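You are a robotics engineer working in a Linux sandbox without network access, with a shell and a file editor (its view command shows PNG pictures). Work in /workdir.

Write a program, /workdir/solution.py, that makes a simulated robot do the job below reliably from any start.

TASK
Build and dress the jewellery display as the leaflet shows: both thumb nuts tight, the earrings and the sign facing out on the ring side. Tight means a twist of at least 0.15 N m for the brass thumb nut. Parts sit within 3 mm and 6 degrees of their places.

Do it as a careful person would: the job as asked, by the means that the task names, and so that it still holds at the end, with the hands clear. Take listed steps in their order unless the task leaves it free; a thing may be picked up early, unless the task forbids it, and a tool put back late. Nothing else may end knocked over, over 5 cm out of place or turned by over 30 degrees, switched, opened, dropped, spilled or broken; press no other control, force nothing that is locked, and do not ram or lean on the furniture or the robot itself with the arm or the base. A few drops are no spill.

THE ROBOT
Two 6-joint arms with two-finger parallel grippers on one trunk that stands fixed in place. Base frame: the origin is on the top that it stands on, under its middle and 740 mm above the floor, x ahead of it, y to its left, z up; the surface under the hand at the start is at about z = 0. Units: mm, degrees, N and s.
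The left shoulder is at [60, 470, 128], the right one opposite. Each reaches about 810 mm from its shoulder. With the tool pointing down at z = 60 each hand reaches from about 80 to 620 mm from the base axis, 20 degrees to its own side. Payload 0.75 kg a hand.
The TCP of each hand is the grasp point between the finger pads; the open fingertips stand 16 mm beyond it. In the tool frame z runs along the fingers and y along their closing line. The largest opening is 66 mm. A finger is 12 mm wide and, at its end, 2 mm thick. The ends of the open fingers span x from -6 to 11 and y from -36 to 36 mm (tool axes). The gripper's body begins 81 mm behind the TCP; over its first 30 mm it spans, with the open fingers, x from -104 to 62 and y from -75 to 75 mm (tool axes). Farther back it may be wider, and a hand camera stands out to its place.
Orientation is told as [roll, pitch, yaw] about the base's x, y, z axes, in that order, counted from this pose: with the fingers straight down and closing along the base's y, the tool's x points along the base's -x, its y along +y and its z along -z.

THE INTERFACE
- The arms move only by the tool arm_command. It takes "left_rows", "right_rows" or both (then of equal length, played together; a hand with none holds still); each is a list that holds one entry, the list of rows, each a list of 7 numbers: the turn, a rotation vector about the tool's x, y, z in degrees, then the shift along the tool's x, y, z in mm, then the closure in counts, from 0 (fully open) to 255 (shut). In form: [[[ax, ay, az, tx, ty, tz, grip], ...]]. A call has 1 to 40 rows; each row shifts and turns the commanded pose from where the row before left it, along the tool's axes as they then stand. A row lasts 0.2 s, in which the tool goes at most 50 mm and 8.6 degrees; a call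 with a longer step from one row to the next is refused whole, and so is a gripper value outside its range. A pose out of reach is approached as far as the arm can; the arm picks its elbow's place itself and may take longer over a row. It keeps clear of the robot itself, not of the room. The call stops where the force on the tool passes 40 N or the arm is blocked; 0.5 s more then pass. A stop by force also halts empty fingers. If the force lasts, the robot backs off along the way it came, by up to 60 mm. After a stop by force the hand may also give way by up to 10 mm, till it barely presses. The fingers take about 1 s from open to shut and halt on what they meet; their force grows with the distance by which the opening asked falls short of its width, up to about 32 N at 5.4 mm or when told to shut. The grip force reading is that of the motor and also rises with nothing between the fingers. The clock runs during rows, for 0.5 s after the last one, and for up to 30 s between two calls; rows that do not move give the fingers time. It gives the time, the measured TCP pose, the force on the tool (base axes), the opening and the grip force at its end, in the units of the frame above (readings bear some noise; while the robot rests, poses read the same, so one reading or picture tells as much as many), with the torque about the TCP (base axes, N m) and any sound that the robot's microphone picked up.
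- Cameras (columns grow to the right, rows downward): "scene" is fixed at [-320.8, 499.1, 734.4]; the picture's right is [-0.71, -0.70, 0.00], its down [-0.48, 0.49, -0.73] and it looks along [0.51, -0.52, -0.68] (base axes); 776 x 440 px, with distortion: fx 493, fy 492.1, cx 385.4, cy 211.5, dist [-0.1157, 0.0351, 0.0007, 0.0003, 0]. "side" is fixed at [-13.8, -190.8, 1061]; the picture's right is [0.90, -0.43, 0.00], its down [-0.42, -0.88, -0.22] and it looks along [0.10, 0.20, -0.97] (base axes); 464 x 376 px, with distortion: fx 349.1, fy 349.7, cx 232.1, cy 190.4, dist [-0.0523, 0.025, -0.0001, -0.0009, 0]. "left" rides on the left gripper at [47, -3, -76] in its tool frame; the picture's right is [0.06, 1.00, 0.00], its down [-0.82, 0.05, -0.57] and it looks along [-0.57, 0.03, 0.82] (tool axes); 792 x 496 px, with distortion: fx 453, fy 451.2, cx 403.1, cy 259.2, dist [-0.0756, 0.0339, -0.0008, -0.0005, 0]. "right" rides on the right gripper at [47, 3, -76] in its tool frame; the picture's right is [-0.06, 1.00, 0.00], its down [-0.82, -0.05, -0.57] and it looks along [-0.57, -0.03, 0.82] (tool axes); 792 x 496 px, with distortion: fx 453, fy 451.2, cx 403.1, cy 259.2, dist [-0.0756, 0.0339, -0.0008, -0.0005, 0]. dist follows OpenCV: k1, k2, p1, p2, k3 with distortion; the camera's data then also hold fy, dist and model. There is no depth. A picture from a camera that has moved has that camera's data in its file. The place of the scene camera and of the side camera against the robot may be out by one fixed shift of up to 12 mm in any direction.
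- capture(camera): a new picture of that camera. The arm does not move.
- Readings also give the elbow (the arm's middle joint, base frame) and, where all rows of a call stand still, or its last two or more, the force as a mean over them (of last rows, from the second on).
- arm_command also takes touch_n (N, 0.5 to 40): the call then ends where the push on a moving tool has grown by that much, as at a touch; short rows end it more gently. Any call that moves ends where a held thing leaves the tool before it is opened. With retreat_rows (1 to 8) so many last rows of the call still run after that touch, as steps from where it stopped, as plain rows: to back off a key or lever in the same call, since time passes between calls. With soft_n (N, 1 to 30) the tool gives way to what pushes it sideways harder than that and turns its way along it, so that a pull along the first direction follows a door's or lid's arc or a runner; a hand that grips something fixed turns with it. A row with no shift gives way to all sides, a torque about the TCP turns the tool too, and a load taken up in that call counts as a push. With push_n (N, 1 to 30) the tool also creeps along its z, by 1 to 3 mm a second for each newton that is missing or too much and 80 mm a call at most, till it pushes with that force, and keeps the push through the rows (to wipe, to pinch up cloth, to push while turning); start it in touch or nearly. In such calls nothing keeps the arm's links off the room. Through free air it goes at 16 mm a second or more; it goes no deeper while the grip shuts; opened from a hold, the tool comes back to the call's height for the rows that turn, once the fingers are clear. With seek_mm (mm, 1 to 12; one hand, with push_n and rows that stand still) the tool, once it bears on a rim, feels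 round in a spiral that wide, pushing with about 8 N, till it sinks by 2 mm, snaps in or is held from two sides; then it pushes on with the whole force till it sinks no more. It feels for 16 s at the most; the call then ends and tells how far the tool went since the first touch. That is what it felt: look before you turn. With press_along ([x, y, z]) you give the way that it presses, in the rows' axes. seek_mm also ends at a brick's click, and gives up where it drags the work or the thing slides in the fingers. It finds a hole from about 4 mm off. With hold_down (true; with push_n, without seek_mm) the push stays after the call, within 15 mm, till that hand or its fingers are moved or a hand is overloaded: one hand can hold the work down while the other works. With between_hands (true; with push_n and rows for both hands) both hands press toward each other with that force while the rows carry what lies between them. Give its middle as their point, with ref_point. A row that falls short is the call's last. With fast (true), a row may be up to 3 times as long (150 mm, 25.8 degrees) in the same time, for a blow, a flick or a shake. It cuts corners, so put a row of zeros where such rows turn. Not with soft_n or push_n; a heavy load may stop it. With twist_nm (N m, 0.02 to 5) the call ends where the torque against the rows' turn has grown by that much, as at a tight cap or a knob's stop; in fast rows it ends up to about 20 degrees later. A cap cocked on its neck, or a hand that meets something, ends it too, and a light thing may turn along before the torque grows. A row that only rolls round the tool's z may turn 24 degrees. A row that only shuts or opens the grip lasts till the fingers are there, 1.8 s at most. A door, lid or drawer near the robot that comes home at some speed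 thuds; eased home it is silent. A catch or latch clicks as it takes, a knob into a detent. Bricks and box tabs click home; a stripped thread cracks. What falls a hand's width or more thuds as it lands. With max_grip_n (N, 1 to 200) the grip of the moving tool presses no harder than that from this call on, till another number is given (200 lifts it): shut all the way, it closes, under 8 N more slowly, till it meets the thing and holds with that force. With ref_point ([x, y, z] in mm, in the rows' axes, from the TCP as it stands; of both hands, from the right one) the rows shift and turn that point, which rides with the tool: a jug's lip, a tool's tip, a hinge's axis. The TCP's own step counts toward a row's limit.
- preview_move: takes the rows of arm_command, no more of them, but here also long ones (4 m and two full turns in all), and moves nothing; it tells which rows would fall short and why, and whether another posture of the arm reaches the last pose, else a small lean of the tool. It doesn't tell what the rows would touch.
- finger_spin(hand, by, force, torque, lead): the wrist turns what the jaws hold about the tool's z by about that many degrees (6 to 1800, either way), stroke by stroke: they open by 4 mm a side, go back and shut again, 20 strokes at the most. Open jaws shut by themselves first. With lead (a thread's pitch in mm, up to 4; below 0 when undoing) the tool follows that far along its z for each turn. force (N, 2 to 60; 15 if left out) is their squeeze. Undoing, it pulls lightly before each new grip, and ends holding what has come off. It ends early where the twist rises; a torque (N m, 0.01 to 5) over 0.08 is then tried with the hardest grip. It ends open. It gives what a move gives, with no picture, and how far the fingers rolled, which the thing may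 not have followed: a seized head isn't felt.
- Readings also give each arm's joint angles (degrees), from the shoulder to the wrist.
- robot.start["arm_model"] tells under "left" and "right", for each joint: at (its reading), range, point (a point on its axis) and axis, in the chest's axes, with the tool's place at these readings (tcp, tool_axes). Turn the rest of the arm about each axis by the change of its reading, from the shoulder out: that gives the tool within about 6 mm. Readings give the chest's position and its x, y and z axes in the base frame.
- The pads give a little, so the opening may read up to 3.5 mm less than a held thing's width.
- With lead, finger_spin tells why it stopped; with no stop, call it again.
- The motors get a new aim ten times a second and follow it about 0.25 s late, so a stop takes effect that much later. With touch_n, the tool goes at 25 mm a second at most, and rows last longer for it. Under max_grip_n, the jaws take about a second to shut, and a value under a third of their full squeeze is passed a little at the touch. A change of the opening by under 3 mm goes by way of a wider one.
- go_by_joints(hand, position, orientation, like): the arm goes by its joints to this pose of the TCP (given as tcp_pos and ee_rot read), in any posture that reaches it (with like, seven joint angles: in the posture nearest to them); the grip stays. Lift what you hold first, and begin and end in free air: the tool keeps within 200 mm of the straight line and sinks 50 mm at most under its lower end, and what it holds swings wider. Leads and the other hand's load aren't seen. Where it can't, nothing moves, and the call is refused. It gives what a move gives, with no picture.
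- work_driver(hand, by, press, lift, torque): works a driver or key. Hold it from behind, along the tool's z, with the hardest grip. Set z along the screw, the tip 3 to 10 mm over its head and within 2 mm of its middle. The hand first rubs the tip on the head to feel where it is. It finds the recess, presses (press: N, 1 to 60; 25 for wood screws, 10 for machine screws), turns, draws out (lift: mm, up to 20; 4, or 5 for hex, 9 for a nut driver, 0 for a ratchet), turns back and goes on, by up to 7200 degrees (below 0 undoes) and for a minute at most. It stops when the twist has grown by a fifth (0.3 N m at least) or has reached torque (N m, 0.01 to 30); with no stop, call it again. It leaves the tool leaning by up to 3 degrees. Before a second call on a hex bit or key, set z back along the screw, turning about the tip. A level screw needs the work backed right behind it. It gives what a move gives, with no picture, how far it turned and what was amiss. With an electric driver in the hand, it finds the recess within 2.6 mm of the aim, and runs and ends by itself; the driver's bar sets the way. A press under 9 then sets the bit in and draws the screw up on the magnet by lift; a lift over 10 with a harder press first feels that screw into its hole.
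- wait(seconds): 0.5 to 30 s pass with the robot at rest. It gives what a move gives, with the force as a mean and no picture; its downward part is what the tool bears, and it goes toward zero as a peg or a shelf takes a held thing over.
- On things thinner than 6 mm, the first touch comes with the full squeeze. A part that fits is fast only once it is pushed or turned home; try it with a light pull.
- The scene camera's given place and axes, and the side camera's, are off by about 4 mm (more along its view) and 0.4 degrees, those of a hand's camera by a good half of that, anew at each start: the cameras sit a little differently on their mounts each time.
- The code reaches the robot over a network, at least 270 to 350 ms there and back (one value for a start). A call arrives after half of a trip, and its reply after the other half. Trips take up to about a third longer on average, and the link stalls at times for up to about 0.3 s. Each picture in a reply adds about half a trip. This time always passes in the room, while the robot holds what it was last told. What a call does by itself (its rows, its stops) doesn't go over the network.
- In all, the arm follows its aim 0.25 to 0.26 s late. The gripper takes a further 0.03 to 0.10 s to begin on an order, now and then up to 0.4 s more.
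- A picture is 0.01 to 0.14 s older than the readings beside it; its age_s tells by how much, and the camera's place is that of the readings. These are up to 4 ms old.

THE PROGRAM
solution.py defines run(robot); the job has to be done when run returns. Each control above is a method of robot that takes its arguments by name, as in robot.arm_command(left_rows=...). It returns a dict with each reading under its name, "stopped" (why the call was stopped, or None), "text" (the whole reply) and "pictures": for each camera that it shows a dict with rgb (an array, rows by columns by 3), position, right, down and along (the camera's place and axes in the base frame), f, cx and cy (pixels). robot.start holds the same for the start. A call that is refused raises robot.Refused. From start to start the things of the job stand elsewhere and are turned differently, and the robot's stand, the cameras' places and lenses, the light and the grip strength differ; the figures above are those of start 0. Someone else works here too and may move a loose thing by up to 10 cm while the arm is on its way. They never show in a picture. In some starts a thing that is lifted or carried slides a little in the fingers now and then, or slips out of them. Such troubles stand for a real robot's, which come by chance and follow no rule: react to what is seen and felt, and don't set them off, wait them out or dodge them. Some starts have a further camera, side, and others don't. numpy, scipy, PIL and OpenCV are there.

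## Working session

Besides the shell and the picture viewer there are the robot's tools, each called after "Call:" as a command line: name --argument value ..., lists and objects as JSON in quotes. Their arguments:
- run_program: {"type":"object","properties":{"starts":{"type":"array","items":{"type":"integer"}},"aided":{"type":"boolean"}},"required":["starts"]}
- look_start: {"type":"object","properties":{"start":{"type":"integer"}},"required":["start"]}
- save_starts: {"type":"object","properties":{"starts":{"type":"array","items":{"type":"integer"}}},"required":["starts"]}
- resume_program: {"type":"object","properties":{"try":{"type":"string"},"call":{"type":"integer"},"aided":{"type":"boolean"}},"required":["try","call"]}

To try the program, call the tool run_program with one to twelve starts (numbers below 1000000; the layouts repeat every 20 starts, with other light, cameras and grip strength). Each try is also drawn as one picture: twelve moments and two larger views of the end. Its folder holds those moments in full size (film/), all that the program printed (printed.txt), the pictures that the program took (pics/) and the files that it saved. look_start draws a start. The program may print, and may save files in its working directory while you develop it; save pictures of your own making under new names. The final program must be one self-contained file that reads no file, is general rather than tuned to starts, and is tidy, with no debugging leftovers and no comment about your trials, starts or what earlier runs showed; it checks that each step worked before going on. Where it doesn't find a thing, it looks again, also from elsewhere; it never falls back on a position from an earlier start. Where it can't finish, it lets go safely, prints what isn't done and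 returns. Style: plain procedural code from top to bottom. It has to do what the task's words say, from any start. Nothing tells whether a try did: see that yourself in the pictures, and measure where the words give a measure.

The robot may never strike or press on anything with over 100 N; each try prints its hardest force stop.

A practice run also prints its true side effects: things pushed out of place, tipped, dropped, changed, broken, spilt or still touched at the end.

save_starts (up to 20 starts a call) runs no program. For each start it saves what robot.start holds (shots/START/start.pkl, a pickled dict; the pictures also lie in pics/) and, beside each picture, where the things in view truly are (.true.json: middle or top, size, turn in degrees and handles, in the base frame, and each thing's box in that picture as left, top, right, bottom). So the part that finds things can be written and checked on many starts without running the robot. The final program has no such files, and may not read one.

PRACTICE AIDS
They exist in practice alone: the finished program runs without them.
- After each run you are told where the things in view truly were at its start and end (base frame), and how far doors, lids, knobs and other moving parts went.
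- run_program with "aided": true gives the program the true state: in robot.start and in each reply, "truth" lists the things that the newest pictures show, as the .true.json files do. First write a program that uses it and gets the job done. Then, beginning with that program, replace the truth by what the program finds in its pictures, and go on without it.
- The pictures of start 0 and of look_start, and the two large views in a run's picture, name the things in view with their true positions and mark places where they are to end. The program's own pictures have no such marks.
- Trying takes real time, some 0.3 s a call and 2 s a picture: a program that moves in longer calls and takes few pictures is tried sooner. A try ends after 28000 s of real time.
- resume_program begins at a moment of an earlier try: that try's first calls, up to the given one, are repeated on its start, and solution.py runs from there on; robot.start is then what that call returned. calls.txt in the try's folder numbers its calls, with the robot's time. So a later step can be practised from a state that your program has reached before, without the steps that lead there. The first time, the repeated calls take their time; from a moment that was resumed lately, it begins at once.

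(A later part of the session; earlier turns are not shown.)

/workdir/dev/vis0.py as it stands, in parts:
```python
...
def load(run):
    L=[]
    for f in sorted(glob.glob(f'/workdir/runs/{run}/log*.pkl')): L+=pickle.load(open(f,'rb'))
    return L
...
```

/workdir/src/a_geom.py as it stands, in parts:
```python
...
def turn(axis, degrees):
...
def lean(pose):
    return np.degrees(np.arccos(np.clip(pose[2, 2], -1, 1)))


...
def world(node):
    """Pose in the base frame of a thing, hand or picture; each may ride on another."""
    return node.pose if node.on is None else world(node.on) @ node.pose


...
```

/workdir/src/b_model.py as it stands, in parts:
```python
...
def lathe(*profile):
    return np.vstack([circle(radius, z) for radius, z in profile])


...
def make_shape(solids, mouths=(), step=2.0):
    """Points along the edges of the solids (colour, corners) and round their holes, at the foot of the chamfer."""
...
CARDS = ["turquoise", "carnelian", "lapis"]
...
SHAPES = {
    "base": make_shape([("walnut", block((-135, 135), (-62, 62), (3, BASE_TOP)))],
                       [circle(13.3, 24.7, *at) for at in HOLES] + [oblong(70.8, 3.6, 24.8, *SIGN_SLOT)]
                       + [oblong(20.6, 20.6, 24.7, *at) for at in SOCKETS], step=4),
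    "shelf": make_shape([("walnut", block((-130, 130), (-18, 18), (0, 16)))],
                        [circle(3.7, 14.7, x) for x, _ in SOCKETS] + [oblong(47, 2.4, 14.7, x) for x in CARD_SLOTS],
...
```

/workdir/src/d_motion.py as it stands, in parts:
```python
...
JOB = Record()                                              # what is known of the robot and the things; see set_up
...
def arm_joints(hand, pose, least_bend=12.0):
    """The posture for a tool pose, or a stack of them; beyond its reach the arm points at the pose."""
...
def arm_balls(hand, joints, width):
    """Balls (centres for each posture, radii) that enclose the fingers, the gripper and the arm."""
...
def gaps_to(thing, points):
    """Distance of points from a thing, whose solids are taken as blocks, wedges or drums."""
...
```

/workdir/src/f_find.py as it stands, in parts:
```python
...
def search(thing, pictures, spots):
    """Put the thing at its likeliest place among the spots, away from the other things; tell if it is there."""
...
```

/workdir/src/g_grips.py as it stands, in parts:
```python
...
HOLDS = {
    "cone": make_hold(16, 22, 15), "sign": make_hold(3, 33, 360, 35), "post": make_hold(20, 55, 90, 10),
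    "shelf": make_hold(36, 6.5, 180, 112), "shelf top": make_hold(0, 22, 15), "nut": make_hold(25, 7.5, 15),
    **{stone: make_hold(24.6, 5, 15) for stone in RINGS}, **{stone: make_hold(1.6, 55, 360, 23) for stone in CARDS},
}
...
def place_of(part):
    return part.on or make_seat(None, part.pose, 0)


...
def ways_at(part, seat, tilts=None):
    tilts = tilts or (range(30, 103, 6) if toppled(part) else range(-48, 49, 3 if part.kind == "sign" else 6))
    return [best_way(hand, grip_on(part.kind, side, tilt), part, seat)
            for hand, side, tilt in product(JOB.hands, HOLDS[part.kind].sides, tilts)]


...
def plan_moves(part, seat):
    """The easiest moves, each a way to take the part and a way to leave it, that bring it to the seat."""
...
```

Call:
run_program --starts '[3024,3026,3028,3030]' --aided true

```text
start 3024: the program ran to its end; ended at 1223 s after 465 calls; force stops 0; side effects: none; picture: runs/049_start3024/film.png
truly, at the start (base frame, mm): display base middle [387.0, -59.0, 13.0], turned -90.0 degrees; square post middle [499.0, 187.0, 60.0], turned -94.0 degrees; square post middle [390.0, -288.0, 60.0], turned -104.0 degrees; slotted shelf middle [220.0, -98.0, 8.0], turned 90.0 degrees; ring cone middle [486.0, 64.0, 27.0], turned -112.0 degrees; jade ring middle [213.0, 86.0, 5.0], turned 18.0 degrees; ring cone middle [368.0, 374.0, 27.0], turned -165.0 degrees; amber ring middle [132.0, 268.0, 5.0], turned 20.0 degrees; ring cone middle [147.0, -6.0, 27.0], turned 30.0 degrees; amethyst ring middle [433.0, 191.0, 5.0], turned -79.0 degrees; turquoise earring card middle [241.0, -374.0, 41.0], turned -105.0 degrees; carnelian earring card middle [331.0, -309.0, 41.0], turned -105.0 degrees; lapis earring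 card middle [263.0, -291.0, 41.0], turned -105.0 degrees; small sign middle [308.0, -391.0, 31.0], turned -105.0 degrees; brass thumb nut middle [429.0, 137.0, 8.0], turned 9.0 degrees; brass thumb nut middle [286.0, -144.0, 8.0], turned 128.0 degrees
truly, at the end (base frame, mm): display base middle [387.0, -59.0, 13.0], turned -90.0 degrees; square post middle [499.0, 187.0, 60.0], turned -94.0 degrees; square post middle [390.0, -288.0, 60.0], turned -104.0 degrees; slotted shelf middle [220.0, -98.0, 8.0], turned 90.0 degrees; ring cone middle [486.0, 64.0, 27.0], turned -112.0 degrees; jade ring middle [213.0, 86.0, 5.0], turned 18.0 degrees; ring cone middle [368.0, 374.0, 27.0], turned -165.0 degrees; amber ring middle [132.0, 268.0, 5.0], turned 20.0 degrees; ring cone middle [147.0, -6.0, 27.0], turned 30.0 degrees; amethyst ring middle [433.0, 191.0, 5.0], turned -79.0 degrees; turquoise earring card middle [241.0, -374.0, 41.0], turned -105.0 degrees; carnelian earring card middle [331.0, -309.0, 41.0], turned -105.0 degrees; lapis earring card middle [263.0, -291.0, 41.0], turned -105.0 degrees; small sign middle [308.0, -391.0, 31.0], turned -105.0 degrees; brass thumb nut middle [402.0, -119.0, 34.0], turned -60.0 degrees; brass thumb nut middle [402.0, 0.0, 34.0], turned 165.0 degrees
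Trying again: the nut has fallen the wrong way up
Trying again: the nut has fallen the wrong way up
Trying again: the nut has fallen the wrong way up
The display is built and dressed.

start 3026: the program ran to its end; ended at 1067 s after 404 calls; force stops 0; side effects: none; picture: runs/049_start3026/film.png
truly, at the start (base frame, mm): display base middle [415.0, 10.0, 13.0], turned -90.0 degrees; square post middle [423.0, 235.0, 60.0], turned -99.0 degrees; square post middle [458.0, -241.0, 60.0], turned -64.0 degrees; slotted shelf middle [268.0, -32.0, 8.0], turned 92.0 degrees; ring cone middle [129.0, 220.0, 27.0], turned 116.0 degrees; jade ring middle [291.0, 145.0, 5.0], turned 113.0 degrees; ring cone middle [494.0, 315.0, 27.0], turned -100.0 degrees; amber ring middle [475.0, 240.0, 5.0], turned 6.0 degrees; ring cone middle [341.0, 187.0, 27.0], turned 179.0 degrees; amethyst ring middle [308.0, 232.0, 5.0], turned 120.0 degrees; turquoise earring card middle [261.0, -302.0, 41.0], turned -92.0 degrees; carnelian earring card middle [335.0, -221.0, 41.0], turned -92.0 degrees; lapis earring card middle [265.0, -218.0, 41.0], turned -92.0 degrees; small sign middle [330.0, -305.0, 31.0], turned -92.0 degrees; brass thumb nut middle [317.0, 303.0, 8.0], turned -96.0 degrees; brass thumb nut middle [404.0, -307.0, 8.0], turned 101.0 degrees
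truly, at the end (base frame, mm): display base middle [415.0, 10.0, 13.0], turned -90.0 degrees; square post middle [423.0, 235.0, 60.0], turned -99.0 degrees; square post middle [458.0, -241.0, 60.0], turned -64.0 degrees; slotted shelf middle [318.0, -11.0, 8.0], turned 90.0 degrees; ring cone middle [129.0, 220.0, 27.0], turned 116.0 degrees; jade ring middle [291.0, 145.0, 5.0], turned 113.0 degrees; ring cone middle [494.0, 315.0, 27.0], turned -100.0 degrees; amber ring middle [475.0, 240.0, 5.0], turned 6.0 degrees; ring cone middle [341.0, 187.0, 27.0], turned 179.0 degrees; amethyst ring middle [308.0, 232.0, 5.0], turned 120.0 degrees; turquoise earring card middle [261.0, -302.0, 41.0], turned -92.0 degrees; carnelian earring card middle [335.0, -221.0, 41.0], turned -92.0 degrees; lapis earring card middle [265.0, -218.0, 41.0], turned -92.0 degrees; small sign middle [330.0, -305.0, 31.0], turned -92.0 degrees; brass thumb nut middle [429.0, 69.0, 34.0], turned -10.0 degrees; brass thumb nut middle [431.0, -50.0, 34.0], turned 137.0 degrees
Trying again: the nut isn't where it was expected
Trying again: the nut isn't where it was expected
Trying again: the nut has fallen the wrong way up
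The display is built and dressed.

start 3028: the program ran to its end; ended at 845 s after 324 calls; force stops 0; side effects: none; picture: runs/049_start3028/film.png
truly, at the start (base frame, mm): display base middle [354.0, -11.0, 13.0], turned -86.0 degrees; square post middle [448.0, 220.0, 60.0], turned -100.0 degrees; square post middle [436.0, -194.0, 60.0], turned -59.0 degrees; slotted shelf middle [239.0, -24.0, 8.0], turned 90.0 degrees; ring cone middle [151.0, 192.0, 27.0], turned 39.0 degrees; jade ring middle [178.0, -10.0, 5.0], turned 9.0 degrees; ring cone middle [313.0, 238.0, 27.0], turned -35.0 degrees; amber ring middle [513.0, 310.0, 5.0], turned -65.0 degrees; ring cone middle [427.0, 168.0, 27.0], turned 28.0 degrees; amethyst ring middle [221.0, 279.0, 5.0], turned 168.0 degrees; turquoise earring card middle [271.0, -329.0, 41.0], turned -61.0 degrees; carnelian earring card middle [291.0, -221.0, 41.0], turned -61.0 degrees; lapis earring card middle [230.0, -255.0, 41.0], turned -61.0 degrees; small sign middle [332.0, -295.0, 31.0], turned -61.0 degrees; brass thumb nut middle [134.0, 57.0, 8.0], turned 88.0 degrees; brass thumb nut middle [459.0, 51.0, 8.0], turned -139.0 degrees
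truly, at the end (base frame, mm): display base middle [354.0, -11.0, 13.0], turned -86.0 degrees; square post middle [448.0, 220.0, 60.0], turned -100.0 degrees; square post middle [436.0, -194.0, 60.0], turned -59.0 degrees; slotted shelf middle [239.0, -24.0, 8.0], turned 90.0 degrees; ring cone middle [151.0, 192.0, 27.0], turned 39.0 degrees; jade ring middle [178.0, -10.0, 5.0], turned 9.0 degrees; ring cone middle [313.0, 238.0, 27.0], turned -35.0 degrees; amber ring middle [513.0, 310.0, 5.0], turned -65.0 degrees; ring cone middle [427.0, 168.0, 27.0], turned 28.0 degrees; amethyst ring middle [221.0, 279.0, 5.0], turned 168.0 degrees; turquoise earring card middle [271.0, -329.0, 41.0], turned -61.0 degrees; carnelian earring card middle [291.0, -221.0, 41.0], turned -61.0 degrees; lapis earring card middle [230.0, -255.0, 41.0], turned -61.0 degrees; small sign middle [332.0, -295.0, 31.0], turned -61.0 degrees; brass thumb nut middle [366.0, 50.0, 34.0], turned 164.0 degrees; brass thumb nut middle [375.0, -70.0, 34.0], turned 139.0 degrees
Trying again: the nut has fallen the wrong way up
The display is built and dressed.

start 3030: the program ran to its end; ended at 923 s after 350 calls; force stops 0; side effects: none; picture: runs/049_start3030/film.png
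truly, at the start (base frame, mm): display base middle [439.0, -47.0, 13.0], turned -93.0 degrees; square post middle [447.0, 185.0, 60.0], turned -77.0 degrees; square post middle [363.0, -223.0, 60.0], turned -54.0 degrees; slotted shelf middle [160.0, -140.0, 8.0], turned -109.0 degrees; ring cone middle [210.0, 195.0, 27.0], turned -133.0 degrees; jade ring middle [261.0, 163.0, 5.0], turned -54.0 degrees; ring cone middle [341.0, 256.0, 27.0], turned 3.0 degrees; amber ring middle [395.0, 203.0, 5.0], turned 31.0 degrees; ring cone middle [334.0, 106.0, 27.0], turned -107.0 degrees; amethyst ring middle [218.0, 84.0, 5.0], turned -179.0 degrees; turquoise earring card middle [320.0, -455.0, 41.0], turned -76.0 degrees; carnelian earring card middle [366.0, -355.0, 41.0], turned -76.0 degrees; lapis earring card middle [298.0, -373.0, 41.0], turned -76.0 degrees; small sign middle [387.0, -438.0, 31.0], turned -76.0 degrees; brass thumb nut middle [438.0, 332.0, 8.0], turned 153.0 degrees; brass thumb nut middle [300.0, -248.0, 8.0], turned -87.0 degrees
truly, at the end (base frame, mm): display base middle [439.0, -47.0, 13.0], turned -93.0 degrees; square post middle [447.0, 185.0, 60.0], turned -77.0 degrees; square post middle [363.0, -223.0, 60.0], turned -54.0 degrees; slotted shelf middle [160.0, -140.0, 8.0], turned -109.0 degrees; ring cone middle [210.0, 195.0, 27.0], turned -133.0 degrees; jade ring middle [261.0, 163.0, 5.0], turned -54.0 degrees; ring cone middle [341.0, 256.0, 27.0], turned 3.0 degrees; amber ring middle [395.0, 203.0, 5.0], turned 31.0 degrees; ring cone middle [334.0, 106.0, 27.0], turned -107.0 degrees; amethyst ring middle [218.0, 84.0, 5.0], turned -179.0 degrees; turquoise earring card middle [320.0, -455.0, 41.0], turned -76.0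 degrees; carnelian earring card middle [366.0, -355.0, 41.0], turned -76.0 degrees; lapis earring card middle [298.0, -373.0, 41.0], turned -76.0 degrees; small sign middle [387.0, -438.0, 31.0], turned -76.0 degrees; brass thumb nut middle [452.0, -107.0, 34.0], turned 42.0 degrees; brass thumb nut middle [458.0, 13.0, 34.0], turned 99.0 degrees
Trying again: the nut isn't where it was expected
Trying again: the nut has fallen the wrong way up
The display is built and dressed.
```

```bash
cd /workdir; cp solution_046.py solution.py; for r in runs/049*; do echo $r; grep -h "XP dropped\|XP setup\|FINAL\|TROUBLE\|righting\|NOTE\|Error\|TRUTH\| hole " $r/log.txt | cut -c1-140; done
```

```text
runs/049_start3024
 195.1 c74 p34 righting [('left', 56, 49, 126, 90, [343.0, 220.0]), ('left', 14, 12, 36, 0, [225.0, 275.0])]
 310.6 c113 p41 righting [('left', 68, 53, 132, 90, [408.0, 253.0]), ('left', 14, 12, 36, 0, [225.0, 200.0])]
 358.1 c132 p44 XP dropped
 435.6 c169 p62 righting [('left', 15, 11, 30, 0, [325.0, 200.0])]
 476.8 c172 p63 hole 0.98 0.81
 476.8 c172 p63 TROUBLE the nut has fallen the wrong way up 
 563.5 c215 p81 righting [('left', 28, 17, 54, 0, [325.0, 200.0])]
 600.2 c217 p82 hole 0.32 0.13
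 607.4 c221 p83 hole 0.25 0.14
 615.3 c225 p84 hole 0.24 0.13
 643.7 c236 p85 hole 0.98 0.46
 648.4 c239 p86 hole 0.95 0.44
 653.9 c242 p87 hole 0.94 0.40
 694.0 c264 p95 TRUTH brass thumb nut [-59.  15.  34.] -105.00 {'tilt': 0}
 707.7 c267 p96 hole 0.69 0.74
 707.7 c267 p96 TROUBLE the nut has fallen the wrong way up 
 952.8 c350 p133 hole 0.69 0.81
 952.8 c350 p133 TROUBLE the nut has fallen the wrong way up 
1038.3 c393 p151 righting [('left', 58, 50, 126, 90, [267.0, 150.0]), ('left', 16, 12, 36, 0, [225.0, 300.0])]
1077.0 c395 p152 hole -0.26 0.35
1081.7 c398 p153 hole -0.07 0.35
1089.6 c402 p154 hole -0.11 0.40
1113.9 c412 p155 hole 0.95 0.20
1118.6 c415 p156 hole 0.99 0.21
1128.9 c420 p157 hole 0.99 0.19
1151.3 c430 p158 hole 0.98 0.14
1158.4 c434 p159 hole 1.00 0.24
1161.4 c436 p160 hole 1.00 0.24
1209.6 c461 p168 TRUTH brass thumb nut [60. 15. 34.] 30.00 {'tilt': 0}
1209.6 c461 p168 TRUTH brass thumb nut [-59.  15.  34.] -105.00 {'tilt': 0}
1209.6 c461 p168 XP FINAL [([402.0, -119.0, 34.0], 0), ([402.0, 0.0, 34.0], 0)] []
runs/049_start3026
 192.7 c75 p34 righting [('right', 50, 51, 126, 90, [197.0, 92.0]), ('left', 18, 12, 36, 0, [200.0, 175.0])]
 304.1 c106 p39 righting [('left', 50, 49, 126, 90, [280.0, 332.0]), ('left', 14, 12, 36, 0, [250.0, 300.0])]
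 343.4 c122 p42 XP dropped
 420.6 c159 p60 righting [('left', 13, 13, 36, 0, [225.0, 125.0])]
 460.8 c162 p61 hole 0.95 0.19
 467.9 c166 p62 hole 0.99 0.19
 493.0 c176 p63 hole 0.99 0.47
 497.6 c179 p64 hole 0.95 0.38
 500.7 c181 p65 hole 0.95 0.39
 546.5 c206 p75 TRUTH brass thumb nut [-59.  14.  34.] 80.00 {'tilt': 0}
 559.8 c209 p76 TROUBLE the nut isn't where it was expected 
 686.8 c254 p95 TROUBLE the nut isn't where it was expected 
 810.0 c298 p113 hole 0.82 0.78
 810.0 c298 p113 TROUBLE the nut has fallen the wrong way up 
 900.0 c341 p131 righting [('right', 52, 58, 126, 90, [158.0, -172.0]), ('right', 16, 12, 36, 0, [150.0, -225.0])]
 942.2 c344 p132 hole -0.31 0.37
 949.3 c348 p133 hole -0.13 0.42
 954.7 c351 p134 hole -0.09 0.40
 978.5 c361 p135 hole 0.96 0.19
 985.6 c365 p136 hole 0.99 0.21
1007.6 c375 p137 hole 0.99 0.39
1012.2 c378 p138 hole 0.95 0.40
1015.2 c380 p139 hole 0.95 0.37
1054.2 c400 p147 TRUTH brass thumb nut [-59.  14.  34.] 80.00 {'tilt': 0}
1054.2 c400 p147 TRUTH brass thumb nut [60. 16. 34.] -133.00 {'tilt': 0}
1054.2 c400 p147 XP FINAL [([429.0, 69.0, 34.0], 0), ([431.0, -50.0, 34.0], 0)] []
runs/049_start3028
 205.2 c78 p36 righting [('left', 76, 76, 162, 180, [150.0, -150.0]), ('right', 50, 55, 126, 90, [132.0, -171.0]), ('right', 17, 13, 36, 0, 
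 317.7 c115 p44 XP setup trouble the nut isn't where it was expected
 329.0 c118 p44 righting [('left', 55, 48, 126, 90, [381.0, 306.0]), ('left', 27, 16, 48, 0, [350.0, 300.0])]
 364.7 c131 p46 XP dropped
 440.9 c169 p64 righting [('right', 21, 14, 42, 0, [125.0, -300.0])]
 476.1 c171 p65 hole 0.91 0.23
 480.8 c174 p66 hole 0.97 0.22
 491.0 c179 p67 hole 0.97 0.24
 520.8 c190 p68 hole 0.96 0.84
 520.8 c190 p68 TROUBLE the nut has fallen the wrong way up 
 608.6 c231 p85 righting [('left', 50, 54, 126, 90, [322.0, 342.0]), ('left', 14, 16, 42, 0, [375.0, 325.0])]
 646.0 c233 p86 hole -0.30 0.47
 653.1 c237 p87 hole -0.08 0.40
 656.0 c239 p88 hole -0.11 0.47
 659.0 c241 p89 hole -0.10 0.44
 683.3 c251 p90 hole 0.91 0.22
 690.4 c255 p91 hole 0.96 0.19
 715.9 c265 p92 hole 0.96 0.44
 720.5 c268 p93 hole 0.92 0.46
 763.0 c289 p101 TRUTH brass thumb nut [-60.01  16.23  34.  ] -110.00 {'tilt': 0}
 777.5 c292 p102 hole 1.00 0.40
 782.2 c295 p103 hole 0.97 0.50
 829.4 c320 p113 TRUTH brass thumb nut [-60.01  16.23  34.  ] -110.00 {'tilt': 0}
 829.4 c320 p113 TRUTH brass thumb nut [60.32 16.83 34.  ] -135.00 {'tilt': 0}
 829.4 c320 p113 XP FINAL [([366.0, 50.0, 34.0], 0), ([375.0, -70.0, 34.0], 0)] []
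runs/049_start3030
 181.2 c74 p34 righting [('left', 49, 52, 126, 90, [133.0, 199.0]), ('left', 14, 13, 36, 0, [175.0, 300.0])]
 280.5 c103 p39 righting [('right', 50, 52, 126, 90, [224.0, -158.0]), ('left', 21, 17, 48, 0, [275.0, -100.0])]
 330.7 c124 p43 XP dropped
 448.9 c164 p62 hole 0.83 0.20
 453.5 c167 p63 hole 0.74 0.28
 493.9 c188 p71 TRUTH brass thumb nut [-60.91  15.83  34.  ] -168.00 {'tilt': 0}
 509.6 c191 p72 TROUBLE the nut isn't where it was expected 
 634.9 c236 p91 hole 0.60 0.76
 634.9 c236 p91 TROUBLE the nut has fallen the wrong way up 
 734.7 c279 p109 righting [('left', 61, 51, 126, 90, [244.0, 31.0]), ('right', 15, 13, 36, 0, [125.0, 175.0])]
 771.1 c281 p110 hole -0.26 0.45
 778.1 c285 p111 hole -0.08 0.38
 781.3 c287 p112 hole -0.08 0.41
 817.2 c298 p113 hole 0.95 0.22
 821.8 c301 p114 hole 0.99 0.20
 829.9 c305 p115 hole 0.99 0.22
 853.9 c315 p116 hole 0.99 0.07
 863.3 c320 p117 hole 1.00 0.36
 868.7 c323 p118 hole 1.00 0.30
 910.7 c346 p126 TRUTH brass thumb nut [59.24 16.12 34.  ] 135.00 {'tilt': 0}
 910.7 c346 p126 TRUTH brass thumb nut [-60.91  15.83  34.  ] -168.00 {'tilt': 0}
 910.7 c346 p126 XP FINAL [([452.0, -107.0, 34.0], 0), ([458.0, 13.0, 34.0], 0)] []
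```

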